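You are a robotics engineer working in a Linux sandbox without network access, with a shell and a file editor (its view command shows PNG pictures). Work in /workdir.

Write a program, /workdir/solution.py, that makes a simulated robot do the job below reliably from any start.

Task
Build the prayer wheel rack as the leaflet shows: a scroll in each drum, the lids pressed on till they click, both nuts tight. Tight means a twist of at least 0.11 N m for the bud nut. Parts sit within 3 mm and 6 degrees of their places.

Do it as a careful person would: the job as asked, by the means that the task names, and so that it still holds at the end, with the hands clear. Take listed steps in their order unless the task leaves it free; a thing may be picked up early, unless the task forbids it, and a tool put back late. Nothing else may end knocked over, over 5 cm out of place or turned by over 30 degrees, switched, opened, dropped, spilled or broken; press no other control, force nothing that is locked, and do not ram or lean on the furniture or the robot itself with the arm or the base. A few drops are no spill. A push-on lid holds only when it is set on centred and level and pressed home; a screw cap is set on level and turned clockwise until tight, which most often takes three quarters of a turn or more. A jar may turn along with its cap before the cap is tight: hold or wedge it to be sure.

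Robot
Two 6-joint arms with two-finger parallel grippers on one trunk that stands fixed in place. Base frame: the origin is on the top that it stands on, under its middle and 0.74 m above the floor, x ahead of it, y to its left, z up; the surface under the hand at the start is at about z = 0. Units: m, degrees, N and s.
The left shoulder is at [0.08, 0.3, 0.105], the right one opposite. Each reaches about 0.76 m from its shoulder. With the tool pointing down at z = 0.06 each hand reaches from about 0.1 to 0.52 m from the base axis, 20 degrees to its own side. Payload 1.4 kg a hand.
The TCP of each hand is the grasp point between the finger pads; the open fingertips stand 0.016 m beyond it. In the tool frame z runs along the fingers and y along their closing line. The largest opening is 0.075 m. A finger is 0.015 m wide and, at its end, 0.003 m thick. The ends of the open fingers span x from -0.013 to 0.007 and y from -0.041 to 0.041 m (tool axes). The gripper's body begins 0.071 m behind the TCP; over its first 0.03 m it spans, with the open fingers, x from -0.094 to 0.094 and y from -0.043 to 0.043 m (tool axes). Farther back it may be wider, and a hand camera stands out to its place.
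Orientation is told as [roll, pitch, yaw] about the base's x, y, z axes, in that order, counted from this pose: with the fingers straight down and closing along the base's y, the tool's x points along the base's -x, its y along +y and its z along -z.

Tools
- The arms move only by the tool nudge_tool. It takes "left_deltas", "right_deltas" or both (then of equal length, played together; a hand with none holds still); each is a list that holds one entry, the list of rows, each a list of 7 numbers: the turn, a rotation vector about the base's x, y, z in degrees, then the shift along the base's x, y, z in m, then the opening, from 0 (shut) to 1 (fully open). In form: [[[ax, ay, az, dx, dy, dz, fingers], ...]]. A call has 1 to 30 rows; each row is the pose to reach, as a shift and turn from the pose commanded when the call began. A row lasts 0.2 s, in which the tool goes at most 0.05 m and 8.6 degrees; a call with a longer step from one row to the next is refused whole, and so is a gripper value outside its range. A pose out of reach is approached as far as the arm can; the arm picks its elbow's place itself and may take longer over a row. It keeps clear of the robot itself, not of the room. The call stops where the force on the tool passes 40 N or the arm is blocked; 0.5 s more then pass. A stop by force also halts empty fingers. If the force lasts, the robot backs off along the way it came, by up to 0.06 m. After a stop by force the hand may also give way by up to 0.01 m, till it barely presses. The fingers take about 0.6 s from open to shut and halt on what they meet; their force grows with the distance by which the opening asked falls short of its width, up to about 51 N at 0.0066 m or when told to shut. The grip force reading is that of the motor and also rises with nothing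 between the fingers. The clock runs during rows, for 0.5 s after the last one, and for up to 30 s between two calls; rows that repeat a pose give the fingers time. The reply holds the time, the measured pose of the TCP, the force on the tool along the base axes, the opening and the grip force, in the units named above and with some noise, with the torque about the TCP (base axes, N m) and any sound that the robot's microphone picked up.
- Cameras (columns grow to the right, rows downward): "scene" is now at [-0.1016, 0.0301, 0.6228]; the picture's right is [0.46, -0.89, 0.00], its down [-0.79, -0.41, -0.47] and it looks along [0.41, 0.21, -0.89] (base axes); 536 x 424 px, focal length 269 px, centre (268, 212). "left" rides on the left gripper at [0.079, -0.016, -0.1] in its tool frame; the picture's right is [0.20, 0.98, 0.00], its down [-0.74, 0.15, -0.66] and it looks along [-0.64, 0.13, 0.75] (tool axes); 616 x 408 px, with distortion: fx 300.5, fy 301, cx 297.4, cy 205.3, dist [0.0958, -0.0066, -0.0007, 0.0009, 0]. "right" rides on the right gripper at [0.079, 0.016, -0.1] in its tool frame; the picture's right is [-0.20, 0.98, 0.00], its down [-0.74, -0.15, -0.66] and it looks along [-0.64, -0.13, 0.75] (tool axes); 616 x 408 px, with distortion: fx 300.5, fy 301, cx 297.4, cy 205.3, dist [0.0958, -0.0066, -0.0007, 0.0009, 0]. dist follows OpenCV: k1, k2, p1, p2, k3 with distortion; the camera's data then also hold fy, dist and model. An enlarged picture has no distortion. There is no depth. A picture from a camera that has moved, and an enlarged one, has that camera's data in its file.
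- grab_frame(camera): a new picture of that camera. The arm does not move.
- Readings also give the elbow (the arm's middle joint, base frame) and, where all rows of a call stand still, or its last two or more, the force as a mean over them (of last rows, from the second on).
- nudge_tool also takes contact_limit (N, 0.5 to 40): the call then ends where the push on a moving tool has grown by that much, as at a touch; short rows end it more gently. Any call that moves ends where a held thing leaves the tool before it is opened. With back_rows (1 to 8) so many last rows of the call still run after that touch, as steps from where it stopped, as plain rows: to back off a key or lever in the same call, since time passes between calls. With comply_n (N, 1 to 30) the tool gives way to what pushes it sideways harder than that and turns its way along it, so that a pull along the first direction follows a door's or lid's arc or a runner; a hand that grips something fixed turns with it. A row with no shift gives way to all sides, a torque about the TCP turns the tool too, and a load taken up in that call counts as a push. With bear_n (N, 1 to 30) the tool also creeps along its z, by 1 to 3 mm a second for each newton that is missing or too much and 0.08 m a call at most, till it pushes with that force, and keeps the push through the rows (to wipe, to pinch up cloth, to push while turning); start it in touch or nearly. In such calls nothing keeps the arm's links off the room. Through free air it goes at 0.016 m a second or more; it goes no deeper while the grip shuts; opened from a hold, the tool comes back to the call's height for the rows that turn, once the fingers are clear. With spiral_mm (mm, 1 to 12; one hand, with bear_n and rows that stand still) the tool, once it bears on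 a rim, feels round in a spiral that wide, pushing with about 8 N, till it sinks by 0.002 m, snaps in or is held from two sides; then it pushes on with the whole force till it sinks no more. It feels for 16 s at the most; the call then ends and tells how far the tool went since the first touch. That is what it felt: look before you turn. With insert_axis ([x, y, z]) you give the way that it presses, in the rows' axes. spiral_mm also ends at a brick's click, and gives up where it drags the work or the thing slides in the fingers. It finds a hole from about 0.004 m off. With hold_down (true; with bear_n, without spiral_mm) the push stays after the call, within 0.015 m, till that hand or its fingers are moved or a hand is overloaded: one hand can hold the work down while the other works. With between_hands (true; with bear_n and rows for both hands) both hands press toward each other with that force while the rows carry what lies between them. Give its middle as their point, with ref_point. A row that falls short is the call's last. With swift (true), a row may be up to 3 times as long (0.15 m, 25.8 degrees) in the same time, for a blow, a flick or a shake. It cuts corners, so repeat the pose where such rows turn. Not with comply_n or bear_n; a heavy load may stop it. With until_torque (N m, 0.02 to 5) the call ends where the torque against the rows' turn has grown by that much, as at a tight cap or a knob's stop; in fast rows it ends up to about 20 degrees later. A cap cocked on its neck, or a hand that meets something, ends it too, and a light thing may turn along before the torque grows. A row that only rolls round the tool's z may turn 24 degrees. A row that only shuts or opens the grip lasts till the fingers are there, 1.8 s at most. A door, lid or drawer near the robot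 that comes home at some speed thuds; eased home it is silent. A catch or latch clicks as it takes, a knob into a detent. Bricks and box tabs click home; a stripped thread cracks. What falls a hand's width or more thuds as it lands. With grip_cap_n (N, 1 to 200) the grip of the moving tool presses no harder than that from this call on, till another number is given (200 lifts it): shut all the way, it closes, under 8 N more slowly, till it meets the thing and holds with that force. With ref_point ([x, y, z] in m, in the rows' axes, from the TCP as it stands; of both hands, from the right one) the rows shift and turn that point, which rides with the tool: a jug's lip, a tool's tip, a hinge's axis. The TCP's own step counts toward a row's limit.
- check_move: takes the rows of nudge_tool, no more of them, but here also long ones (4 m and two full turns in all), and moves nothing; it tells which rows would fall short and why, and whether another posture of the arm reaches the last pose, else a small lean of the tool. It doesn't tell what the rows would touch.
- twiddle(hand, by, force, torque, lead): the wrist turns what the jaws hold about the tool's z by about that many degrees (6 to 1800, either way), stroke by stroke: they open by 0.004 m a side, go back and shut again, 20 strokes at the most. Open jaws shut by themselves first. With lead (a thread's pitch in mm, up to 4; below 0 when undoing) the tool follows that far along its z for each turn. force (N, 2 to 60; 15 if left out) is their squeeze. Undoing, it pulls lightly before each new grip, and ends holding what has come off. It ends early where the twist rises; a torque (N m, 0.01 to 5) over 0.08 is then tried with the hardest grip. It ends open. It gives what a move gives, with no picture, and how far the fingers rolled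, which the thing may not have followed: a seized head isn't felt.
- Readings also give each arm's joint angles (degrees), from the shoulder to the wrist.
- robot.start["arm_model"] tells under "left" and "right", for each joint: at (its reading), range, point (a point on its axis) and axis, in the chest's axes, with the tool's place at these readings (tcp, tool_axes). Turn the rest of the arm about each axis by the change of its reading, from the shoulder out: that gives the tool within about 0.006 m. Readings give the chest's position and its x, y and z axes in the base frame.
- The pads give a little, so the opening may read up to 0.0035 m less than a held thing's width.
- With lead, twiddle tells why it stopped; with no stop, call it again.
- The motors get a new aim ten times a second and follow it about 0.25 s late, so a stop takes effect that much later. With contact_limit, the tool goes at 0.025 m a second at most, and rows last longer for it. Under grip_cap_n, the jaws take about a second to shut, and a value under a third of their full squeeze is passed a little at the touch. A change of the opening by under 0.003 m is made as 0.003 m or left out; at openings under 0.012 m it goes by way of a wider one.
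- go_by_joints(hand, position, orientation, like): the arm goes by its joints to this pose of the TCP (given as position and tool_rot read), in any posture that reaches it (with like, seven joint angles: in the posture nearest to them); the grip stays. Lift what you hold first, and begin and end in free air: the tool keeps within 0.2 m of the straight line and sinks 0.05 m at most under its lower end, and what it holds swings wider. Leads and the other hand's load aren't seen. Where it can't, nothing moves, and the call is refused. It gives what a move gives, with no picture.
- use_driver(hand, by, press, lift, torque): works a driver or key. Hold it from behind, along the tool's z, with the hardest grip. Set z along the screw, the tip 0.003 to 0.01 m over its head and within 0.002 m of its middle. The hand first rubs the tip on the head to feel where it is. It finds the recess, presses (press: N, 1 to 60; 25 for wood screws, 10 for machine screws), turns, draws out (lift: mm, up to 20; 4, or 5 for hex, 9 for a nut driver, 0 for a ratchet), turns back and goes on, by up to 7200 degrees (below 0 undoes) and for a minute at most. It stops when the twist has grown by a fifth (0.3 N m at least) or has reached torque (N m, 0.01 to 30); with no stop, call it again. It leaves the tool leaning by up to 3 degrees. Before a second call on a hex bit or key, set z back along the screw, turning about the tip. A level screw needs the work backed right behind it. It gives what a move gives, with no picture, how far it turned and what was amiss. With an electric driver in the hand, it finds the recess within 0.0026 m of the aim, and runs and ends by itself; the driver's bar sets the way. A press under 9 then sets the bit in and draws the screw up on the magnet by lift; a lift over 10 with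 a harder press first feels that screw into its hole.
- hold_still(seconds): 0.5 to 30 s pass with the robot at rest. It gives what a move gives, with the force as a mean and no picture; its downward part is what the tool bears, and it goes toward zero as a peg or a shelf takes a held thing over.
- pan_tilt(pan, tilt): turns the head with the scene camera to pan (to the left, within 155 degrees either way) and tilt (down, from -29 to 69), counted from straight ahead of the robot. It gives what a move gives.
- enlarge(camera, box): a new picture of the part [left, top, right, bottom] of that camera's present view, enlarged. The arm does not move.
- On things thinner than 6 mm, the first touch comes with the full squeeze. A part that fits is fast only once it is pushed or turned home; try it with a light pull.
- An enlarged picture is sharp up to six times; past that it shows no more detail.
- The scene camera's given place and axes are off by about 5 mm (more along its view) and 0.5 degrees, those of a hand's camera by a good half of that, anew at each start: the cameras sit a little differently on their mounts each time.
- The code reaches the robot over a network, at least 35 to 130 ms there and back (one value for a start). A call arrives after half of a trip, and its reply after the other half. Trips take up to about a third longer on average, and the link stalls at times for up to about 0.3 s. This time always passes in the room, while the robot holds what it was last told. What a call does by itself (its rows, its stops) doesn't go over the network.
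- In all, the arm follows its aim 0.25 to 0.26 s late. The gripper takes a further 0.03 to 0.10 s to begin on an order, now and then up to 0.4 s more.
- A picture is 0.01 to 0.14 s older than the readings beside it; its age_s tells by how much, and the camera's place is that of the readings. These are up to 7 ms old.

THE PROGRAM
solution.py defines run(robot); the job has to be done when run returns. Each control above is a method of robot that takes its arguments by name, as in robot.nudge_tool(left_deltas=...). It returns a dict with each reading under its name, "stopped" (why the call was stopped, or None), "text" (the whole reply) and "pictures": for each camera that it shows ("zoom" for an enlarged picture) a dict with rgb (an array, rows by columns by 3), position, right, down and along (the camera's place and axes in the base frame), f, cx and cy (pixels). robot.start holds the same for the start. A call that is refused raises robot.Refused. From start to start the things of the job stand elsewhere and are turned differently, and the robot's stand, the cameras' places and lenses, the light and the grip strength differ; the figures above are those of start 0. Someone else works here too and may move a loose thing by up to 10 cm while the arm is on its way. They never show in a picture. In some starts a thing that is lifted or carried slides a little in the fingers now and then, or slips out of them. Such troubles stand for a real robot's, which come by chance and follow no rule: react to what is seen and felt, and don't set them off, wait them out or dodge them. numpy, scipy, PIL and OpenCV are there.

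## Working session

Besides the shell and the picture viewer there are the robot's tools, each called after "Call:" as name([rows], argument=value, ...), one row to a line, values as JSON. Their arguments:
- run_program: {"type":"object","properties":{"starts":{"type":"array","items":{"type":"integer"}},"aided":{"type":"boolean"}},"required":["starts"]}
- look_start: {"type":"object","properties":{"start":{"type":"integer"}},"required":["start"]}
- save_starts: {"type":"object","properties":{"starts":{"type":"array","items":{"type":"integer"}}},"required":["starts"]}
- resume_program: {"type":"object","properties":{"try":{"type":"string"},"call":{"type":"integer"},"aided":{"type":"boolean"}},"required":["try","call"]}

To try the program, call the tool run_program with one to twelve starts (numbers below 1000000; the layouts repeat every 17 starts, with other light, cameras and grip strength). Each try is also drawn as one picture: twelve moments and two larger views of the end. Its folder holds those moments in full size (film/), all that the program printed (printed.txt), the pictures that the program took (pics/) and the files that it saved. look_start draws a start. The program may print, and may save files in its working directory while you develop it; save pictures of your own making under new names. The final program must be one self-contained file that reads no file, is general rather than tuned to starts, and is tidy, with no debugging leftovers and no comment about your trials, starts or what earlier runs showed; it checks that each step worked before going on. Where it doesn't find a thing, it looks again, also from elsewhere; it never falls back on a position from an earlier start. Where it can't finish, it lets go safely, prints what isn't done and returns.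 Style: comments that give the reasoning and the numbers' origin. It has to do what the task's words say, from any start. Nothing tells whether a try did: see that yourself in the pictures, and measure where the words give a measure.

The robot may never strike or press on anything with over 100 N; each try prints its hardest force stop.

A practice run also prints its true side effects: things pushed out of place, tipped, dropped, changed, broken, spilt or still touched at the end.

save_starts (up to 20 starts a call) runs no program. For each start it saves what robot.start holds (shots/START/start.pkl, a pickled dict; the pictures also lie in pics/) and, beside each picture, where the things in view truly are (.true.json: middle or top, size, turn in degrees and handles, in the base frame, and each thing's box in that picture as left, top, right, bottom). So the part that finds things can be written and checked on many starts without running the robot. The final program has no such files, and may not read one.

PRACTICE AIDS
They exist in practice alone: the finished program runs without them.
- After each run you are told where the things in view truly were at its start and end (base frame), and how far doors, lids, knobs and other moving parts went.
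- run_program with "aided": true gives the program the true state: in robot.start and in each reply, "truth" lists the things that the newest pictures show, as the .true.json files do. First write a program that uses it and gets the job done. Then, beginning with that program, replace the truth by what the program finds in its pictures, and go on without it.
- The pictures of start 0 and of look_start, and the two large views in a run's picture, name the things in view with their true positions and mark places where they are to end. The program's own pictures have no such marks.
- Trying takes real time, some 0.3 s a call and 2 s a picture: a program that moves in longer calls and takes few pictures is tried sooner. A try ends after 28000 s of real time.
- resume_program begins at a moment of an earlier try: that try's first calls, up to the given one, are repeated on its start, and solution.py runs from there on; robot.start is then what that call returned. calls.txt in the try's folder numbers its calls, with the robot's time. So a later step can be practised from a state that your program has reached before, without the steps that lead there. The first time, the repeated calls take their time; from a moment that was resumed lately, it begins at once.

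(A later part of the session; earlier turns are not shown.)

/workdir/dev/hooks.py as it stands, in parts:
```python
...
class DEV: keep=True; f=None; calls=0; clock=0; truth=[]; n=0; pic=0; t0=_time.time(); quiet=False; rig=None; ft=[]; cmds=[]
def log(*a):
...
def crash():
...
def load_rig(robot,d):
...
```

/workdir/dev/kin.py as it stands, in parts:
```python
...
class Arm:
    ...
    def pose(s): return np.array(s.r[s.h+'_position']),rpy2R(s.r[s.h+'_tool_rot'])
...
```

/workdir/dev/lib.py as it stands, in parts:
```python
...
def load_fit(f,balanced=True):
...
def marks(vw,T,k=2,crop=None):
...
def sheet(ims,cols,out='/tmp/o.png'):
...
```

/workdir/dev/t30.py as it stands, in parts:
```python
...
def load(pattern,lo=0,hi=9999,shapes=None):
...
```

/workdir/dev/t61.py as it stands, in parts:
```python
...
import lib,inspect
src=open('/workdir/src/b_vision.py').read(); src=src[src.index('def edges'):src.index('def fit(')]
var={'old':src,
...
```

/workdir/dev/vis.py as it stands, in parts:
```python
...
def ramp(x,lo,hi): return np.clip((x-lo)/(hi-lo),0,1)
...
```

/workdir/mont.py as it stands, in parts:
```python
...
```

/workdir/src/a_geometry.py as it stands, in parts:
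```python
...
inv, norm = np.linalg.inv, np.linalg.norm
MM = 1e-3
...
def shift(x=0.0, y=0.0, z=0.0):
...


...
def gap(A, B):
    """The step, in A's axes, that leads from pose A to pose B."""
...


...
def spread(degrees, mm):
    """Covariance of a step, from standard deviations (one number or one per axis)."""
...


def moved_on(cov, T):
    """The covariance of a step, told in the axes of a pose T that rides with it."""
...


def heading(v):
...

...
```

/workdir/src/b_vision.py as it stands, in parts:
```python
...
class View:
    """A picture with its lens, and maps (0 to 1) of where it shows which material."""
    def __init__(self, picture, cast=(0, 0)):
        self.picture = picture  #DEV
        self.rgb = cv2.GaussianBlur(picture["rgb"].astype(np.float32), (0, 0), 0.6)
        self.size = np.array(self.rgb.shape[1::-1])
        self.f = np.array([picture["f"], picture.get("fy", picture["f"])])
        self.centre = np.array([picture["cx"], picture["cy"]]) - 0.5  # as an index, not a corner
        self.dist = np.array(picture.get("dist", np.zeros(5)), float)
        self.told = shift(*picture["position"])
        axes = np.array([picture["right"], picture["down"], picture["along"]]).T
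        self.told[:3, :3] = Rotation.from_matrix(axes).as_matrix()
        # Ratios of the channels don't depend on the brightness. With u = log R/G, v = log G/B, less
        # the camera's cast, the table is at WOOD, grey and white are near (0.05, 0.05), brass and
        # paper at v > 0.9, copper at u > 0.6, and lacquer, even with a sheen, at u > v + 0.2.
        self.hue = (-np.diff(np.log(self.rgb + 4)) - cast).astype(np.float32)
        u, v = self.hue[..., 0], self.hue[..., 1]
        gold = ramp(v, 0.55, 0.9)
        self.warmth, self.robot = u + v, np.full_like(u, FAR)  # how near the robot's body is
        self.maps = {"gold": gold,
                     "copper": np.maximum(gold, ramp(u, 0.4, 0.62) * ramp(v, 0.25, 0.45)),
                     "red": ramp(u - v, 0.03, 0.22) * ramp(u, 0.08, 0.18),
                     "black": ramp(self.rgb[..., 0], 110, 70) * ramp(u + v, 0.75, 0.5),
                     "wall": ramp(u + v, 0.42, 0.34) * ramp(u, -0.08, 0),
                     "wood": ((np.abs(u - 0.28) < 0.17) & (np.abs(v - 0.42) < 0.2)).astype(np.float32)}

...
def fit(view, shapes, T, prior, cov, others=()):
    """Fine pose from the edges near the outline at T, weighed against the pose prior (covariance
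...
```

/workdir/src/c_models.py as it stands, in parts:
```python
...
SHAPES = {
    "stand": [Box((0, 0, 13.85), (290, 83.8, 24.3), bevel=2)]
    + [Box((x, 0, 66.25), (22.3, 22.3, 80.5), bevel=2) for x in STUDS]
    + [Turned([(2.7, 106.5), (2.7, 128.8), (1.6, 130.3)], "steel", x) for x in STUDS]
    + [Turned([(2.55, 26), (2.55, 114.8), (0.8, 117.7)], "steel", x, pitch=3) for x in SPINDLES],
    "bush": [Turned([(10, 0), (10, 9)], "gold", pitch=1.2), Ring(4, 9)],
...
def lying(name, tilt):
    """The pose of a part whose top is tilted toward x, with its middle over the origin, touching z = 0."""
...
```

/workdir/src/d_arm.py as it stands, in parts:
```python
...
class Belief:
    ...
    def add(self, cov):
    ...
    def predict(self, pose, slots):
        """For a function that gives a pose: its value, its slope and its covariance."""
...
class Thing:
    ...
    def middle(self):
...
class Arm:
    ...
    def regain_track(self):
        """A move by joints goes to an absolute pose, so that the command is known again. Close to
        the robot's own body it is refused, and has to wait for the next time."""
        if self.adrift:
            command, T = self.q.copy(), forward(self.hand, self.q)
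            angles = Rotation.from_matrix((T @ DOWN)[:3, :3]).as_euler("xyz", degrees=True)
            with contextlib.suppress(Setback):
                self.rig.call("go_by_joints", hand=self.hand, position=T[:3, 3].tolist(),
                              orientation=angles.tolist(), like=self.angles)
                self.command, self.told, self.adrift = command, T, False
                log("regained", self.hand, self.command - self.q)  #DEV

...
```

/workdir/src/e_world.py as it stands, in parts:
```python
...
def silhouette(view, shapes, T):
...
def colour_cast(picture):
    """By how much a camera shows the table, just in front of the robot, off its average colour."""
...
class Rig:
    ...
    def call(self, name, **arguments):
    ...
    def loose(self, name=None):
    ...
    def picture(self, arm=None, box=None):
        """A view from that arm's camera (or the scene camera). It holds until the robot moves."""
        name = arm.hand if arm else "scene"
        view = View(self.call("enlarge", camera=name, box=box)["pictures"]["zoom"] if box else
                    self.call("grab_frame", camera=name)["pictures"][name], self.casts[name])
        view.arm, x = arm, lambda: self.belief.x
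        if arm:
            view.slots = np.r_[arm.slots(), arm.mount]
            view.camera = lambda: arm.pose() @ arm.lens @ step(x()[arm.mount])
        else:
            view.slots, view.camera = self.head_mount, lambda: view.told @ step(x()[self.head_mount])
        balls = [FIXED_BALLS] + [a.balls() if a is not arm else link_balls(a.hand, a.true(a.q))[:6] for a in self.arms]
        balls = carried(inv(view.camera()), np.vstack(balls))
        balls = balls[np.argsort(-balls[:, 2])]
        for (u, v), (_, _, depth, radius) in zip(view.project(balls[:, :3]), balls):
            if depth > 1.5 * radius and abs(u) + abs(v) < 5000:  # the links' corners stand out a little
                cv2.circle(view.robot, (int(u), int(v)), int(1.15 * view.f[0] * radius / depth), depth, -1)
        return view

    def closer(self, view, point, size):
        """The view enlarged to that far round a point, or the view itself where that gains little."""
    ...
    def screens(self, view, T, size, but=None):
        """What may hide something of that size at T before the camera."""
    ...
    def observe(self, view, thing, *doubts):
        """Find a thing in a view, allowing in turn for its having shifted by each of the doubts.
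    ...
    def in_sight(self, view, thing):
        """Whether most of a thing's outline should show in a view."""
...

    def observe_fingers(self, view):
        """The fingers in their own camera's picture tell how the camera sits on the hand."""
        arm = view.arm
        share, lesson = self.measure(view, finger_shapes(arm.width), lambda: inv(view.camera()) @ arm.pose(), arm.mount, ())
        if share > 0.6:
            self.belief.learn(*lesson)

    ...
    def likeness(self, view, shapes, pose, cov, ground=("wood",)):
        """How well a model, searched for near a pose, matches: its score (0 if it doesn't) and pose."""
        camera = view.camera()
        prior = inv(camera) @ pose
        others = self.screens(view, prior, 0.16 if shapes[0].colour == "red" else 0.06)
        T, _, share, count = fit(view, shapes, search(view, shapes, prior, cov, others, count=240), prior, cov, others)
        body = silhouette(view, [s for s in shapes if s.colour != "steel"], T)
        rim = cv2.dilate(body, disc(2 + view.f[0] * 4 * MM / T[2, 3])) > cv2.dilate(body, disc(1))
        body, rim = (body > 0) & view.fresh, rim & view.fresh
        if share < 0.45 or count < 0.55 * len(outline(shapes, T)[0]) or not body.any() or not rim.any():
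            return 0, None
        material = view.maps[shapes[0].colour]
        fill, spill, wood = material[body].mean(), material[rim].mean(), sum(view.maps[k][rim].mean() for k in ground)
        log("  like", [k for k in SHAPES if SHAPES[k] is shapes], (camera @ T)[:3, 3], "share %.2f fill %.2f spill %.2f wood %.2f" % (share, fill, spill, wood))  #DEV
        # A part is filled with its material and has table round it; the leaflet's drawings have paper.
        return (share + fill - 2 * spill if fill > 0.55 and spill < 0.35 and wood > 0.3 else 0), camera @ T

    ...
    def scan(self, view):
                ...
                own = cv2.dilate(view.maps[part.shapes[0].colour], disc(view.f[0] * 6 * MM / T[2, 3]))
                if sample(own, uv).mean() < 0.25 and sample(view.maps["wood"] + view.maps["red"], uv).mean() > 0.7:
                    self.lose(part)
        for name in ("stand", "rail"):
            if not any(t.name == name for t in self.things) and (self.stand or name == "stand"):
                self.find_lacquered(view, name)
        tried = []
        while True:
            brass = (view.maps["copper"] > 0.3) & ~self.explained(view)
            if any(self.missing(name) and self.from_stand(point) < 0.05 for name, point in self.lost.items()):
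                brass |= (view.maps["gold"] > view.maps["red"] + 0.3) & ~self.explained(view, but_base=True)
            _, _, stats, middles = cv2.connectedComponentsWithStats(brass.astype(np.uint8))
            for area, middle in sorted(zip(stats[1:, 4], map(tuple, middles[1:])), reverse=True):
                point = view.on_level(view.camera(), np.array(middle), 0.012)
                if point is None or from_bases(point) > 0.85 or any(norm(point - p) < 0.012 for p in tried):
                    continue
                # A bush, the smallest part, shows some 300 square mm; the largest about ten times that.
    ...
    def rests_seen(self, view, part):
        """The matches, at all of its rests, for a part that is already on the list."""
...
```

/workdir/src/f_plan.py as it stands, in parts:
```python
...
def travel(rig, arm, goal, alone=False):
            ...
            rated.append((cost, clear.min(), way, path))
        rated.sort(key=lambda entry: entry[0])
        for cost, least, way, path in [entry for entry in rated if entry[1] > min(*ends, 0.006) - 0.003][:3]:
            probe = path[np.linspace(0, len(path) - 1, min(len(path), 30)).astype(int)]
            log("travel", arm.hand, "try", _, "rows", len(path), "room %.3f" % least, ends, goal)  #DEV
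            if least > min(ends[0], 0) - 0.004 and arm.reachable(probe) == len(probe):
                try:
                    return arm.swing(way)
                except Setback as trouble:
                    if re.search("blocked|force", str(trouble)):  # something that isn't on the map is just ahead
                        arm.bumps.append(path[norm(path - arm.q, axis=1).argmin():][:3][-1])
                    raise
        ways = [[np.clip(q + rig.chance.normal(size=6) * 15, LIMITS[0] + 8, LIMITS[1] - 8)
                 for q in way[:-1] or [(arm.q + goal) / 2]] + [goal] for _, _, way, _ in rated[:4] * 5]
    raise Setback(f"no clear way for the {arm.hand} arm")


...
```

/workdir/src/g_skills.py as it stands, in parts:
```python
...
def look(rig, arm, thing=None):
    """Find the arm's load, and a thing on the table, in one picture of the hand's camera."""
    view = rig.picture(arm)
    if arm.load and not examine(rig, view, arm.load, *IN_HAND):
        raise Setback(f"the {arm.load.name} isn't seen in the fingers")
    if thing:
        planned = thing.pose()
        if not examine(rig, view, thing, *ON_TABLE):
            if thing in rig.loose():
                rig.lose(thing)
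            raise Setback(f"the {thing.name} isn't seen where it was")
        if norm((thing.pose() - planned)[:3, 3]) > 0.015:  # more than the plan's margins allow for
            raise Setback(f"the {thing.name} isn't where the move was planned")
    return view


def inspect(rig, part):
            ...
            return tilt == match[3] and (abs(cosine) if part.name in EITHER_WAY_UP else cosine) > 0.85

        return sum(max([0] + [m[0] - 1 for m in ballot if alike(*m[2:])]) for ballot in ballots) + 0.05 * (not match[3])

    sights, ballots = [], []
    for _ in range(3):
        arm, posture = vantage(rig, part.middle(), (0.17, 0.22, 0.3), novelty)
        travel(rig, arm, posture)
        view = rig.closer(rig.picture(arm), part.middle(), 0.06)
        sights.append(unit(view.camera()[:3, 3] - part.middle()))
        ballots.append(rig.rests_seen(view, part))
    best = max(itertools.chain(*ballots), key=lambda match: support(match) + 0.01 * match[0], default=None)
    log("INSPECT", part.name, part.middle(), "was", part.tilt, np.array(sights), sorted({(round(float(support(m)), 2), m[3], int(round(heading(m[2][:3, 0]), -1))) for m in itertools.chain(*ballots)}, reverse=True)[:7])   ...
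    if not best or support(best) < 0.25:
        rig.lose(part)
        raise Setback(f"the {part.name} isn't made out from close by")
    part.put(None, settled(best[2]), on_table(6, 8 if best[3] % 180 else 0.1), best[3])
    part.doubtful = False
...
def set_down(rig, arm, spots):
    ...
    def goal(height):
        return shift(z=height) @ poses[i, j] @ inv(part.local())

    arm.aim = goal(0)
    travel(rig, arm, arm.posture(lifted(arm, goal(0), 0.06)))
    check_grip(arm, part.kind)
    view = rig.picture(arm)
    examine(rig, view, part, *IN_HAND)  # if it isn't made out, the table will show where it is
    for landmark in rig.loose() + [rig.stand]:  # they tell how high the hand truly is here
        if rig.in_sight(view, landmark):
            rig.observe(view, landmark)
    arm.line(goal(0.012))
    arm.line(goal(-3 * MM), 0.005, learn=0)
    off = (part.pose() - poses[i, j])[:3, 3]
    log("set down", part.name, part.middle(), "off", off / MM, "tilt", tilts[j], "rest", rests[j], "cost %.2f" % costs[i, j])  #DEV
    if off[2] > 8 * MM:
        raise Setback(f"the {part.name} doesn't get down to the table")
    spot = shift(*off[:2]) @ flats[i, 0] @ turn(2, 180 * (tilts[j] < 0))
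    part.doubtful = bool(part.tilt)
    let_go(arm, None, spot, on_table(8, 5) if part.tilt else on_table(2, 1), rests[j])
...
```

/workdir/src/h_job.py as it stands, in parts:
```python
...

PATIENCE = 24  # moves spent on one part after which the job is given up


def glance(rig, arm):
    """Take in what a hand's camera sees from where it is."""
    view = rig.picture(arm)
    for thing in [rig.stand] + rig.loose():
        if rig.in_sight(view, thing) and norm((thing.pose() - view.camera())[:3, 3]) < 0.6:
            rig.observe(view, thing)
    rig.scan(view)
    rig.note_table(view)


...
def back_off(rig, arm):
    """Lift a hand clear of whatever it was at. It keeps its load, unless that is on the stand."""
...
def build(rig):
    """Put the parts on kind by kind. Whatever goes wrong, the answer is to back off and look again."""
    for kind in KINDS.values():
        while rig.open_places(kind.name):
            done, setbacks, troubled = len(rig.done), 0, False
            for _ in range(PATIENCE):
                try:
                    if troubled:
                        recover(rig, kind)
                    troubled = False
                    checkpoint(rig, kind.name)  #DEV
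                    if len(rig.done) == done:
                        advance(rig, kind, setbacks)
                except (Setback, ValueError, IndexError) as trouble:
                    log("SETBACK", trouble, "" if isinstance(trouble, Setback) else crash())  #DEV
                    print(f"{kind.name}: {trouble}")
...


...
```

```bash
cd /workdir && cat > dev/t82.py <<'EOF'
exec(open('/workdir/dev/lib.py').read())
import gzip
def variants(v):
    u,w=v.hue[...,0],v.hue[...,1]; g=v.maps['gold']
    return {'old':v.maps['copper'],
            'A':np.maximum(g,ramp(u,0.36,0.55)*ramp(w,0.2,0.38)),
            'B':np.maximum(v.maps['copper'],ramp(u-w,-0.06,0.04)*ramp(u-w,0.3,0.2)*ramp(u,0.3,0.42)),
            'C':np.maximum(v.maps['copper'],0.7*ramp(u-w,-0.06,0.04)*ramp(u-w,0.28,0.18)*ramp(u,0.3,0.42))}
rows=[]
for r in sorted(glob.glob('/workdir/runs/03*'))[int(sys.argv[1])::2]:
    d=pickle.load(gzip.open(sorted(glob.glob(r+'/ck/*.gz'))[0]))['rig']
    hands={l.split()[0]:l.split()[4] for l in open(r+'/log.txt') if l.split()[2:3]==['fit']}
    seen=set(); R=[]
    for f in sorted(glob.glob(r+'/fits/*_drum_*.pkl')):
        n=str(int(os.path.basename(f)[:4]))
        if n in seen: continue
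        seen.add(n); cast_of=lambda f: d['casts'][hands[n]]
        v,S,prior,T,cov,oth=load_fit(f); out=[]
        for k,m in variants(v).items():
            v.maps['copper']=m; T2,_,sh,cnt=fit(v,S,T,prior,cov,oth)
            off=T@shift(0.016,0.016); shb=fit(v,S,off,off,cov,oth)[2]
            body=silhouette(v,S,T2)>0
            for p,s in oth: body&=silhouette(v,s,p)==0 if isinstance(s[0],Wedge) else True
            out.append((sh,norm(gap(T,T2)[3:])/MM,shb,m[body].mean() if body.any() else 0.7))
        if cnt>40: R.append(out)
    if R:
        R=np.array(R); rows.append(R); print(r[14:],len(R),'p10 share',np.percentile(R[:,:,0],10,0),'p10 fill',np.percentile(R[:,:,3],10,0))
R=np.concatenate(rows)
for i,n in enumerate(('share','dev','false','fill')): print(n); print(np.percentile(R[:,:,i],[2,10,50,90,98],0).T)
EOF
(OMP_NUM_THREADS=1 python dev/t82.py 0 > /tmp/a0.txt 2>&1 &); OMP_NUM_THREADS=1 python dev/t82.py 1 > /tmp/a1.txt 2>&1; sleep 15; cat /tmp/a0.txt /tmp/a1.txt
```

```text
030_start169 1 p10 share [0.544 0.572 0.592 0.578] p10 fill [0.721 0.784 0.786 0.747]
031_start154 53 p10 share [0.615 0.628 0.63  0.622] p10 fill [0.739 0.792 0.775 0.757]
031_start159 53 p10 share [0.647 0.651 0.656 0.651] p10 fill [0.782 0.826 0.819 0.793]
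031_start185 54 p10 share [0.543 0.554 0.557 0.558] p10 fill [0.643 0.75  0.766 0.697]
033_start164 58 p10 share [0.609 0.62  0.623 0.615] p10 fill [0.712 0.796 0.753 0.729]
033_start167 58 p10 share [0.615 0.625 0.628 0.621] p10 fill [0.684 0.769 0.766 0.719]
033_start195 25 p10 share [0.593 0.608 0.625 0.618] p10 fill [0.57  0.691 0.658 0.603]
share
[[0.493 0.6   0.68  0.748 0.79 ]
 [0.495 0.611 0.688 0.759 0.792]
 [0.51  0.617 0.696 0.763 0.799]
 [0.488 0.61  0.688 0.754 0.791]]
dev
[[0.    0.001 0.003 0.024 0.109]
 [0.001 0.002 0.009 0.045 0.109]
 [0.001 0.003 0.01  0.045 0.2  ]
 [0.001 0.002 0.007 0.036 0.19 ]]
false
[[0.172 0.193 0.243 0.295 0.328]
 [0.172 0.197 0.245 0.296 0.32 ]
 [0.174 0.196 0.244 0.296 0.328]
 [0.171 0.194 0.242 0.295 0.326]]
fill
[[0.579 0.669 0.782 0.852 0.875]
 [0.695 0.759 0.842 0.897 0.914]
 [0.672 0.75  0.83  0.889 0.897]
 [0.615 0.707 0.797 0.862 0.879]]
030_start178 1 p10 share [0.623 0.631 0.633 0.634] p10 fill [0.769 0.834 0.798 0.784]
031_start156 58 p10 share [0.632 0.643 0.649 0.638] p10 fill [0.715 0.786 0.769 0.738]
031_start160 58 p10 share [0.636 0.64  0.648 0.639] p10 fill [0.766 0.82  0.8   0.781]
031_start186 59 p10 share [0.532 0.536 0.543 0.54 ] p10 fill [0.742 0.815 0.785 0.755]
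033_start163 54 p10 share [0.623 0.631 0.639 0.629] p10 fill [0.713 0.785 0.779 0.74 ]
033_start166 58 p10 share [0.648 0.647 0.661 0.655] p10 fill [0.71  0.793 0.777 0.735]
033_start174 74 p10 share [0.563 0.574 0.582 0.572] p10 fill [0.704 0.802 0.785 0.747]
034_start195 12 p10 share [0.355 0.361 0.359 0.358] p10 fill [0.372 0.539 0.629 0.513]
share
[[0.447 0.566 0.684 0.755 0.79 ]
 [0.424 0.575 0.686 0.764 0.805]
 [0.418 0.583 0.701 0.77  0.804]
 [0.426 0.574 0.692 0.762 0.798]]
dev
[[0.    0.001 0.004 0.031 0.077]
 [0.001 0.002 0.01  0.061 0.184]
 [0.001 0.003 0.01  0.081 0.435]
 [0.001 0.002 0.007 0.052 0.281]]
false
[[0.165 0.194 0.24  0.299 0.327]
 [0.166 0.195 0.241 0.302 0.333]
 [0.167 0.197 0.241 0.301 0.336]
 [0.163 0.195 0.239 0.298 0.332]]
fill
[[0.444 0.707 0.795 0.851 0.89 ]
 [0.623 0.785 0.85  0.896 0.924]
 [0.684 0.772 0.838 0.888 0.912]
 [0.603 0.736 0.809 0.866 0.896]]
```

```bash
cd /workdir && cat > /tmp/e2.py <<'EOF'
import sys; sys.path.insert(0,'/workdir/dev'); from ed import *
sub('b_vision','''        # paper at v > 0.9, copper at u > 0.6, and lacquer, even with a sheen, at u > v + 0.2.
''','''        # paper at v > 0.9, copper at u > 0.6 or, with a sheen, near u = v + 0.1, and lacquer at u > v + 0.2.
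''')
sub('b_vision','''        gold = ramp(v, 0.55, 0.9)
''','''        gold = ramp(v, 0.55, 0.9)
        metal = np.maximum(gold, ramp(u, 0.4, 0.62) * ramp(v, 0.25, 0.45))
''')
sub('b_vision','''        self.maps = {"gold": gold,
                     "copper": np.maximum(gold, ramp(u, 0.4, 0.62) * ramp(v, 0.25, 0.45)),
''','''        self.maps = {"gold": gold, "metal": metal,
                     "copper": np.maximum(metal, ramp(np.abs(u - v - 0.12), 0.18, 0.08) * ramp(u, 0.3, 0.42)),
''')
sub('e_world','''brass = (view.maps["copper"] > 0.3)''','''brass = (view.maps["metal"] > 0.3)''')
sub('e_world','''        view = View(self.call("enlarge", camera=name, box=box)["pictures"]["zoom"] if box else
                    self.call("grab_frame", camera=name)["pictures"][name], self.casts[name])
''','''        picture = (self.call("enlarge", camera=name, box=box)["pictures"]["zoom"] if box else
                   self.call("grab_frame", camera=name)["pictures"][name])
        if not self.casts[name].any():  # it hasn't had the table in view so far
            self.casts[name] = colour_cast(picture)
        view = View(picture, self.casts[name])
''')
EOF
python /tmp/e2.py; cat > /tmp/v.py <<'EOF'
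exec(open('/workdir/dev/lib.py').read())
cast_of=lambda f: np.array([-0.02,-0.09])
ims=[]
for n in (313,317,330):
    f=glob.glob('/workdir/runs/034_start195/fits/%04d_drum_*.pkl'%n)[0]
    v,S,prior,T,cov,oth=load_fit(f)
    for c in (cov,cov+spread(3,3)):
        T2,_,sh,cnt=fit(v,S,T,prior,c,oth); print(n,sh,cnt,gap(T,T2)*np.r_[[57.3]*3,[1000]*3]); ims.append(marks(v,T2,1))
sheet(ims[::2]+ims[1::2],3)
EOF
python /tmp/v.py
```

```text
313 0.38929726430604367 156 [ 0.019 -0.229  0.015 -0.47   0.011 -0.17 ]
313 0.5510990566239751 154 [ 0.215 -2.146 -0.054 -3.823  0.819 -1.186]
317 0.4568387627331869 152 [-0.021  0.018 -0.005  0.085 -0.074  0.024]
317 0.4999646571543453 134 [-0.028 -1.257 -0.04   0.153 -0.23   0.168]
330 0.36057103355685927 121 [ 0.266 -0.137  0.    -0.019 -0.037  0.02 ]
330 0.43278081419762676 121 [ 1.712 -1.146  0.005  0.2   -0.241  0.33 ]
```

View /tmp/o.png

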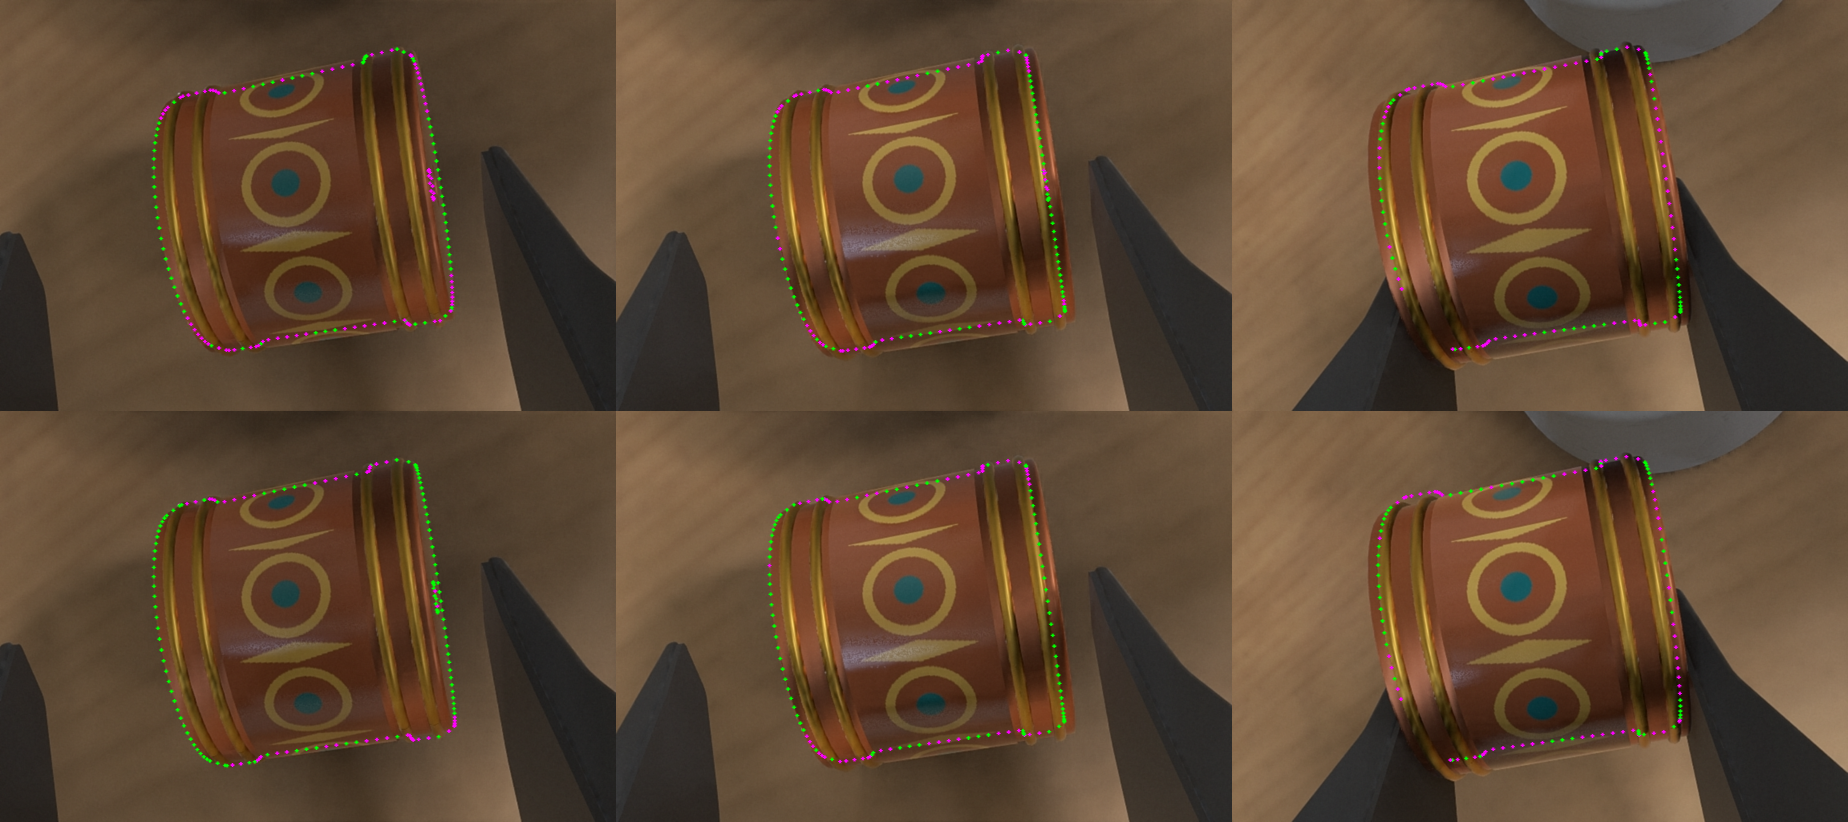

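```bash
cd /workdir && cat > dev/t83.py <<'EOF'
exec(open('/workdir/dev/lib.py').read()); DEV.quiet=True
def insp(f):
    pic,a,d,name,mid,T=pickle.load(open(f,'rb')); pic['rgb']=cv2.imdecode(pic['rgb'],1)
    rig=load_rig(None,d); rig.call=lambda n,**k: {'pictures':{k['camera']:pic}}
    rig.casts={k:np.zeros(2)+v for k,v in rig.casts.items()}
    part=min(rig.loose(name),key=lambda p:norm(p.middle()-mid)); view=rig.picture(rig.arms[a])
    M=sorted(rig.rests_seen(view,part),key=lambda m:-m[0])
    print(f[14:],name,rig.casts[rig.arms[a].hand],sorted({(round(float(m[0]),2),m[3],int(round(heading(m[2][:3,0]),-1))) for m in M},reverse=True)[:5])
    return rig,view,part
if __name__=='__main__':
  for f in sorted(glob.glob(sys.argv[1]))[:int(sys.argv[2])]: insp(f)
EOF
OMP_NUM_THREADS=1 python dev/t83.py '/workdir/runs/034_start195/insp/*.pkl' 6; ls runs/*/insp/*.pkl | cut -d/ -f2 | uniq -c | tr '\n' ' '
```

```text
034_start195/insp/0350.pkl drum [-0.018 -0.109] []
     57 027_start137      39 027_start140       3 028_start157       6 028_start158       6 030_start169       3 030_start178       3 031_start154       6 031_start156       9 031_start160       3 031_start186       3 033_start166       3 033_start174       3 033_start195      69 034_start195 Traceback (most recent call last):
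  File "/workdir/dev/t83.py", line 11, in <module>
    for f in sorted(glob.glob(sys.argv[1]))[:int(sys.argv[2])]: insp(f)
                                                                ~~~~^^^
  File "/workdir/dev/t83.py", line 7, in insp
    M=sorted(rig.rests_seen(view,part),key=lambda m:-m[0])
             ~~~~~~~~~~~~~~^^^^^^^^^^^
  File "/workdir/src/e_world.py", line 338, in rests_seen
    matches = self.matches(view, part.name, part.middle(), True)
  File "/workdir/src/e_world.py", line 319, in matches
    score, pose = self.likeness(view, SHAPES[name], shift(*centre[:2], level) @ turn(2, yaw) @ rest, cov,
                  ~~~~~~~~~~~~~^^^^^^^^^^^^^^^^^^^^^^^^^^^^^^^^^^^^^^^^^^^^^^^^^^^^^^^^^^^^^^^^^^^^^^^^^^
                                ("wood", "red")[:1 + fallen])
                                ^^^^^^^^^^^^^^^^^^^^^^^^^^^^^
  File "/workdir/src/e_world.py", line 226, in likeness
    rim = cv2.dilate(body, disc(2 + view.f[0] * 4 * MM / T[2, 3])) > cv2.dilate(body, disc(1))
                           ~~~~^^^^^^^^^^^^^^^^^^^^^^^^^^^^^^^^^^
  File "/workdir/src/e_world.py", line 29, in disc
    return cv2.getStructuringElement(cv2.MORPH_ELLIPSE, (2 * int(radius) + 1,) * 2)
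           ~~~~~~~~~~~~~~~~~~~~~~~~~^^^^^^^^^^^^^^^^^^^^^^^^^^^^^^^^^^^^^^^^^^^^^^^
cv2.error: OpenCV(4.12.0) /io/opencv/modules/imgproc/src/filterengine.hpp:367: error: (-215:Assertion failed) anchor.inside(Rect(0, 0, ksize.width, ksize.height)) in function 'normalizeAnchor'
```

```bash
cd /workdir && sed -i "s/part=min(rig.loose(name),key=lambda p:norm(p.middle()-mid)); view=rig.picture(rig.arms\[a\])/view=rig.picture(rig.arms[a]); view.fresh=~rig.explained(view,MM,True); part=mid/; s/rig.rests_seen(view,part)/rig.matches(view,name,mid,True)/" dev/t83.py && OMP_NUM_THREADS=1 python dev/t83.py '/workdir/runs/034_start195/insp/*.pkl' 6;  OMP_NUM_THREADS=1 python dev/t83.py '/workdir/runs/03[0-3]*/insp/*.pkl' 60
```

```text
034_start195/insp/0350.pkl drum [-0.018 -0.109] [(0.99, 90, -10), (0.95, 90, 170), (0.95, 90, -20), (0.92, 90, 170), (0.91, 90, -20)]
034_start195/insp/0358.pkl drum [-0.024 -0.096] [(1.36, 90, -10), (1.35, 90, 170)]
034_start195/insp/0366.pkl drum [-0.018 -0.109] []
034_start195/insp/0386.pkl drum [-0.025 -0.094] [(1.27, 90, 170), (1.26, 90, -10)]
034_start195/insp/0394.pkl drum [-0.018 -0.109] [(1.0, 90, 170), (0.96, 90, -20), (0.95, 90, -20), (0.94, 90, 160)]
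034_start195/insp/0404.pkl drum [-0.02  -0.108] [(1.46, 90, -10), (1.38, 90, 170), (1.37, 90, 170)]
030_start169/insp/0129.pkl nut [0. 0.] [(1.48, 0, 0), (1.41, 90, 160), (1.3, 128, 40)]
030_start169/insp/0134.pkl nut [0. 0.] [(1.45, 0, 0), (1.26, 90, 170), (1.23, 90, 170)]
030_start169/insp/0139.pkl nut [0. 0.] [(1.33, 90, -170), (1.32, 0, 0), (1.3, 128, -80)]
030_start169/insp/0186.pkl drum [0. 0.] [(1.52, 0, 0), (1.35, 180, 0)]
030_start169/insp/0191.pkl drum [0. 0.] [(1.44, 0, 0), (1.33, 180, 0), (0.84, 90, 100)]
030_start169/insp/0196.pkl drum [0. 0.] [(1.39, 0, 0), (1.32, 180, 0)]
030_start178/insp/0143.pkl drum [0. 0.] [(1.5, 0, 0)]
030_start178/insp/0148.pkl drum [0. 0.] [(1.38, 0, 0)]
030_start178/insp/0153.pkl drum [0. 0.] [(1.31, 180, 0)]
031_start154/insp/0544.pkl scroll [0.024 0.047] [(1.79, 0, 0), (1.3, 90, -10), (1.27, 90, 150)]
031_start154/insp/0549.pkl scroll [0.024 0.047] [(1.77, 0, 0), (1.25, 90, 80), (1.25, 90, 70)]
031_start154/insp/0558.pkl scroll [0.034 0.042] [(1.76, 0, 0), (1.24, 90, 80), (1.23, 90, 70), (0.75, 90, 170), (0.74, 90, -10)]
031_start156/insp/0111.pkl bush [-0.004 -0.027] [(1.82, 0, 0), (1.27, 90, 30), (1.26, 90, 30)]
031_start156/insp/0119.pkl bush [-0.012 -0.015] [(1.67, 0, 0)]
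031_start156/insp/0127.pkl bush [-0.004 -0.027] [(1.77, 0, 0)]
031_start156/insp/0132.pkl bush [-0.004 -0.027] [(1.52, 0, 0), (1.3, 90, 80)]
031_start156/insp/0137.pkl bush [-0.004 -0.027] [(1.77, 0, 0), (1.27, 90, 0)]
031_start156/insp/0144.pkl bush [-0.004 -0.027] [(1.69, 0, 0)]
031_start160/insp/0661.pkl lid [-0.006  0.04 ] [(1.73, 180, 0), (1.5, 0, 0)]
031_start160/insp/0666.pkl lid [-0.006  0.04 ] [(1.58, 180, 0)]
031_start160/insp/0673.pkl lid [-0.006  0.04 ] [(1.82, 180, 0), (1.58, 0, 0)]
031_start160/insp/0718.pkl lid [-0.006  0.04 ] [(1.74, 138, 80), (1.73, 138, 80), (1.72, 138, 80)]
031_start160/insp/0728.pkl lid [-0.01   0.034] [(1.6, 138, 80), (1.59, 138, 80)]
031_start160/insp/0740.pkl lid [-0.006  0.04 ] [(1.65, 138, 80), (1.64, 138, 80)]
031_start160/insp/0778.pkl lid [-0.01   0.034] [(1.42, 0, 0), (1.32, 180, 0)]
031_start160/insp/0788.pkl lid [-0.006  0.04 ] [(1.53, 0, 0), (1.52, 180, 0)]
031_start160/insp/0800.pkl lid [-0.01   0.034] [(1.51, 180, 0), (1.51, 0, 0)]
031_start186/insp/0717.pkl nut [0. 0.] [(1.6, 0, 0), (1.52, 90, 170), (1.4, 90, 0), (1.39, 90, 140), (1.35, 90, -150)]
031_start186/insp/0722.pkl nut [0. 0.] [(1.51, 0, 0), (1.32, 128, 80), (1.32, 128, 70), (1.31, 128, -40), (1.28, 90, -10)]
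031_start186/insp/0727.pkl nut [0. 0.] [(1.59, 0, 0), (1.35, 90, 140), (1.34, 128, -60), (1.33, 90, -150), (1.32, 128, 50)]
033_start166/insp/0345.pkl drum [0.024 0.025] [(1.42, 0, 0), (1.38, 180, 0), (1.16, 90, 80)]
033_start166/insp/0353.pkl drum [0.014 0.003] [(1.59, 0, 0), (1.44, 180, 0)]
033_start166/insp/0358.pkl drum [0.014 0.003] [(1.72, 0, 0), (1.57, 180, 0)]
033_start174/insp/0369.pkl drum [0.066 0.056] [(1.64, 0, 0), (1.56, 180, 0)]
033_start174/insp/0374.pkl drum [0.066 0.056] [(1.63, 0, 0), (1.52, 180, 0)]
033_start174/insp/0379.pkl drum [0.066 0.056] [(1.62, 0, 0), (1.54, 180, 0)]
033_start195/insp/0287.pkl drum [0. 0.] [(1.55, 90, 110), (1.44, 90, 110), (1.37, 90, -70), (1.32, 90, -70)]
033_start195/insp/0298.pkl drum [-0.018 -0.109] []
033_start195/insp/0308.pkl drum [0. 0.] [(1.55, 90, 110), (1.4, 90, 110), (1.36, 90, -70), (1.32, 90, -70)]
```

```bash
cd /workdir && cat > /tmp/e3.py <<'EOF'
import sys; sys.path.insert(0,'/workdir/dev'); from ed import *
sub('e_world','''        prior = inv(camera) @ pose
        others = self.screens(view, prior, 0.16 if shapes[0].colour == "red" else 0.06)
''','''        prior, _, unsure = self.belief.predict(lambda: inv(view.camera()) @ pose, view.slots)
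        cov, others = cov + unsure * bool(view.arm), self.screens(view, prior, 0.16 if shapes[0].colour == "red" else 0.06)
''')
sub('e_world','''    def observe_fingers(self, view):''','''    def observe_landmarks(self, view):
        """Things whose places are known tell where a hand's camera truly is."""
        for thing in [self.stand] + self.loose():
            if not thing.doubtful and self.in_sight(view, thing) and norm((thing.pose() - view.camera())[:3, 3]) < 0.6:
                self.observe(view, thing)

    def observe_fingers(self, view):''')
sub('h_job','''    for thing in [rig.stand] + rig.loose():
        if rig.in_sight(view, thing) and norm((thing.pose() - view.camera())[:3, 3]) < 0.6:
            rig.observe(view, thing)
''','''    rig.observe_landmarks(view)
''')
sub('g_skills','''    for landmark in rig.loose() + [rig.stand]:  # they tell how high the hand truly is here
        if rig.in_sight(view, landmark):
            rig.observe(view, landmark)
''','''    rig.observe_landmarks(view)
''')
sub('g_skills','''        view = rig.closer(rig.picture(arm), part.middle(), 0.06)
''','''        view = rig.picture(arm)
        rig.observe_landmarks(view)
        view = rig.closer(view, part.middle(), 0.06)
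''')
sub('h_job','''except (Setback, ValueError, IndexError) as trouble:''','''except TROUBLES as trouble:''')
sub('h_job','''PATIENCE = 24  # moves spent on one part after which the job is given up
''','''PATIENCE = 24  # moves spent on one part after which the job is given up
TROUBLES = Setback, ValueError, IndexError, cv2.error  # the others come from a view or a plan with nothing in it
''')
sub('h_job','''    except Setback as trouble:
        log("SETBACK", trouble)  #DEV
        print(f"at the start''','''    except TROUBLES as trouble:
        log("SETBACK", trouble, crash())  #DEV
        print(f"at the start''')
sub('h_job','''            with contextlib.suppress(Setback):
                back_off(rig, arm)
            if arm.load:
                with contextlib.suppress(Setback):''','''            with contextlib.suppress(*TROUBLES):
                back_off(rig, arm)
            if arm.load:
                with contextlib.suppress(*TROUBLES):''')
EOF
python /tmp/e3.py; OMP_NUM_THREADS=1 python dev/t83.py '/workdir/runs/034_start195/insp/*.pkl' 6;  OMP_NUM_THREADS=1 python dev/t83.py '/workdir/runs/03[0-3]*/insp/*.pkl' 60
```

```text
034_start195/insp/0350.pkl drum [-0.018 -0.109] [(1.32, 90, 170), (0.99, 90, -10), (0.98, 90, 170), (0.95, 90, -10)]
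034_start195/insp/0358.pkl drum [-0.024 -0.096] [(1.39, 90, -10), (1.38, 90, -10), (1.36, 90, 170), (1.35, 90, 170)]
034_start195/insp/0366.pkl drum [-0.018 -0.109] [(1.45, 90, -10), (1.31, 90, 170)]
034_start195/insp/0386.pkl drum [-0.025 -0.094] [(1.27, 90, -10), (1.26, 90, -10), (1.15, 90, 170)]
034_start195/insp/0394.pkl drum [-0.018 -0.109] [(1.3, 90, 170), (1.3, 90, -10), (0.98, 90, -20), (0.96, 90, 170), (0.95, 90, 170)]
034_start195/insp/0404.pkl drum [-0.02  -0.108] [(1.46, 90, -10), (1.38, 90, 170)]
030_start169/insp/0129.pkl nut [0. 0.] [(1.47, 0, 0), (1.39, 90, 170), (1.33, 90, 150), (1.31, 128, -10), (1.3, 128, 40)]
030_start169/insp/0134.pkl nut [0. 0.] [(1.44, 0, 0), (1.26, 90, 160)]
030_start169/insp/0139.pkl nut [0. 0.] [(1.32, 90, -170), (1.32, 0, 0), (1.3, 128, -80), (1.29, 90, 150), (1.23, 90, -70)]
030_start169/insp/0186.pkl drum [0. 0.] [(1.51, 0, 0), (1.37, 180, 0)]
030_start169/insp/0191.pkl drum [0. 0.] [(1.44, 0, 0), (1.33, 180, 0)]
030_start169/insp/0196.pkl drum [0. 0.] [(1.39, 0, 0), (1.31, 180, 0)]
030_start178/insp/0143.pkl drum [0. 0.] [(1.39, 180, 0), (1.21, 0, 0)]
030_start178/insp/0148.pkl drum [0. 0.] [(1.37, 0, 0), (1.31, 180, 0)]
030_start178/insp/0153.pkl drum [0. 0.] [(1.34, 180, 0)]
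031_start154/insp/0544.pkl scroll [0.024 0.047] [(1.78, 0, 0), (1.3, 90, -10), (1.27, 90, 150)]
031_start154/insp/0549.pkl scroll [0.024 0.047] [(1.77, 0, 0), (1.26, 90, 80), (1.25, 90, 70)]
031_start154/insp/0558.pkl scroll [0.034 0.042] [(1.76, 0, 0), (1.27, 90, 80), (1.26, 90, 80), (0.74, 90, 170), (0.74, 90, -10)]
031_start156/insp/0111.pkl bush [-0.004 -0.027] [(1.82, 0, 0), (1.28, 90, 30), (1.27, 90, 30)]
031_start156/insp/0119.pkl bush [-0.012 -0.015] [(1.68, 0, 0)]
031_start156/insp/0127.pkl bush [-0.004 -0.027] [(1.78, 0, 0)]
031_start156/insp/0132.pkl bush [-0.004 -0.027] [(1.52, 0, 0), (1.31, 90, 80), (1.3, 90, 80)]
031_start156/insp/0137.pkl bush [-0.004 -0.027] [(1.77, 0, 0)]
031_start156/insp/0144.pkl bush [-0.004 -0.027] [(1.7, 0, 0)]
031_start160/insp/0661.pkl lid [-0.006  0.04 ] [(1.73, 180, 0), (1.51, 0, 0)]
031_start160/insp/0666.pkl lid [-0.006  0.04 ] [(1.58, 180, 0)]
031_start160/insp/0673.pkl lid [-0.006  0.04 ] [(1.82, 180, 0), (1.59, 0, 0)]
031_start160/insp/0718.pkl lid [-0.006  0.04 ] [(1.75, 138, 80), (1.74, 138, 80), (1.35, 138, 90), (1.27, 138, 10)]
031_start160/insp/0728.pkl lid [-0.01   0.034] [(1.59, 138, 80), (1.58, 138, 80)]
031_start160/insp/0740.pkl lid [-0.006  0.04 ] [(1.67, 138, 80)]
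031_start160/insp/0778.pkl lid [-0.01   0.034] [(1.43, 0, 0), (1.33, 180, 0)]
031_start160/insp/0788.pkl lid [-0.006  0.04 ] [(1.53, 180, 0), (1.53, 0, 0)]
031_start160/insp/0800.pkl lid [-0.01   0.034] [(1.5, 180, 0), (1.5, 0, 0)]
031_start186/insp/0717.pkl nut [0. 0.] [(1.6, 0, 0), (1.4, 90, 0), (1.37, 90, 140), (1.35, 128, 0), (1.34, 90, -150)]
031_start186/insp/0722.pkl nut [0. 0.] [(1.5, 0, 0), (1.4, 90, 170), (1.33, 128, -30)]
031_start186/insp/0727.pkl nut [0. 0.] [(1.6, 0, 0), (1.38, 90, 170), (1.34, 128, 50), (1.34, 90, 140), (1.34, 90, -150)]
033_start166/insp/0345.pkl drum [0.024 0.025] [(1.42, 0, 0), (1.39, 180, 0), (1.17, 90, 70), (1.15, 90, 60)]
033_start166/insp/0353.pkl drum [0.014 0.003] [(1.58, 0, 0), (1.43, 180, 0)]
033_start166/insp/0358.pkl drum [0.014 0.003] [(1.71, 0, 0), (1.58, 180, 0)]
033_start174/insp/0369.pkl drum [0.066 0.056] [(1.64, 0, 0), (1.56, 180, 0)]
033_start174/insp/0374.pkl drum [0.066 0.056] [(1.62, 0, 0), (1.53, 180, 0)]
033_start174/insp/0379.pkl drum [0.066 0.056] [(1.62, 0, 0), (1.54, 180, 0)]
033_start195/insp/0287.pkl drum [0. 0.] [(1.55, 90, 110), (1.54, 90, 110), (1.44, 90, 110), (1.42, 90, -70), (1.37, 90, -70)]
033_start195/insp/0298.pkl drum [-0.018 -0.109] [(1.43, 90, 110), (1.42, 90, 110), (1.17, 90, -70), (1.09, 90, -70)]
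033_start195/insp/0308.pkl drum [0. 0.] [(1.56, 90, 110), (1.55, 90, 110), (1.42, 90, -70), (1.38, 90, -70)]
```

```bash
cd /workdir && cat > /tmp/v.py <<'EOF'
__name__='x'
exec(open('/workdir/dev/t83.py').read())
ims=[]
for f in sorted(glob.glob('/workdir/runs/030_start178/insp/*.pkl')):
    rig,view,mid=insp(f); print(pickle.load(open(f,'rb'))[5][:3], mid)
    for tilt in (0,180):
        rest=lying('drum',tilt); cov=moved_on(spread((0.7,0.7,0.1),(10,10,2)),rest)
        DEV.quiet=False; DEV.f=sys.stdout
        _fit=fit
        def fit(*a): 
            r=_fit(*a); fit.T=r[0]; print('share',r[2],r[3]); return r
        s,pose=rig.likeness(view,SHAPES['drum'],shift(*mid[:2])@rest,cov); T=fit.T; print(tilt,s,(view.camera()@T)[:3,2:].T.ravel()); ims.append(marks(view,T,1)); fit=_fit; DEV.quiet=True
sheet(ims[::2]+ims[1::2],3)
EOF
OMP_NUM_THREADS=1 python /tmp/v.py | cut -c1-300
```

```text
030_start178/insp/0143.pkl drum [0. 0.] [(1.39, 180, 0), (1.21, 0, 0)]
[{'name': 'wheel drum', 'centre': [-0.072, -0.083, 0.024], 'size': [0.052, 0.051, 0.048], 'yaw': -138.0, 'tilt': 0, 'foot_top_z': [0.0, 0.048]}, {'name': 'wheel drum', 'centre': [0.179, -0.06, 0.024], 'size': [0.052, 0.051, 0.048], 'yaw': -73.0, 'tilt': 0, 'foot_top_z': [0.0, 0.048]}, {'name': 'whee
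share 0.47701474388526194 214
 143    0.0   like ['drum'] [ 0.5999 -0.6411  0.001 ] share 0.48 fill 0.73 spill 0.00 wood 1.00
0 1.2062978382913898 [ 0.013 -0.014  1.     0.6   -0.641  0.001]
share 0.5895085694432333 154
 143    0.0   like ['drum'] [ 0.6106 -0.6465  0.0434] share 0.59 fill 0.79 spill 0.00 wood 1.00
180 1.3812982799649314 [-0.01  -0.009 -1.     0.611 -0.647  0.043]
030_start178/insp/0148.pkl drum [0. 0.] [(1.37, 0, 0), (1.31, 180, 0)]
[{'name': 'wheel drum', 'centre': [-0.072, -0.083, 0.024], 'size': [0.052, 0.051, 0.048], 'yaw': -138.0, 'tilt': 0, 'foot_top_z': [0.0, 0.048]}, {'name': 'wheel drum', 'centre': [0.179, -0.06, 0.024], 'size': [0.052, 0.051, 0.048], 'yaw': -73.0, 'tilt': 0, 'foot_top_z': [0.0, 0.048]}, {'name': 'whee
share 0.5882873284752477 216
 148    0.0   like ['drum'] [ 0.6127 -0.6488 -0.0055] share 0.59 fill 0.79 spill 0.00 wood 1.00
0 1.372823190398607 [ 0.012  0.012  1.     0.613 -0.649 -0.005]
share 0.5234005394706434 154
 148    0.0   like ['drum'] [ 0.6139 -0.6507  0.0419] share 0.52 fill 0.80 spill 0.00 wood 1.00
180 1.3146951631026274 [-0.013  0.016 -1.     0.614 -0.651  0.042]
030_start178/insp/0153.pkl drum [0. 0.] [(1.34, 180, 0)]
[{'name': 'wheel drum', 'centre': [-0.072, -0.083, 0.024], 'size': [0.052, 0.051, 0.048], 'yaw': -138.0, 'tilt': 0, 'foot_top_z': [0.0, 0.048]}, {'name': 'wheel drum', 'centre': [0.179, -0.06, 0.024], 'size': [0.052, 0.051, 0.048], 'yaw': -73.0, 'tilt': 0, 'foot_top_z': [0.0, 0.048]}, {'name': 'whee
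share 0.43781399295780105 218
0 0 [ 0.015 -0.008  1.     0.595 -0.649  0.003]
share 0.5177531972882248 154
 153    0.0   like ['drum'] [ 0.6129 -0.6514  0.0449] share 0.52 fill 0.81 spill 0.00 wood 1.00
180 1.321960451431191 [-0.024 -0.004 -1.     0.613 -0.651  0.045]
```

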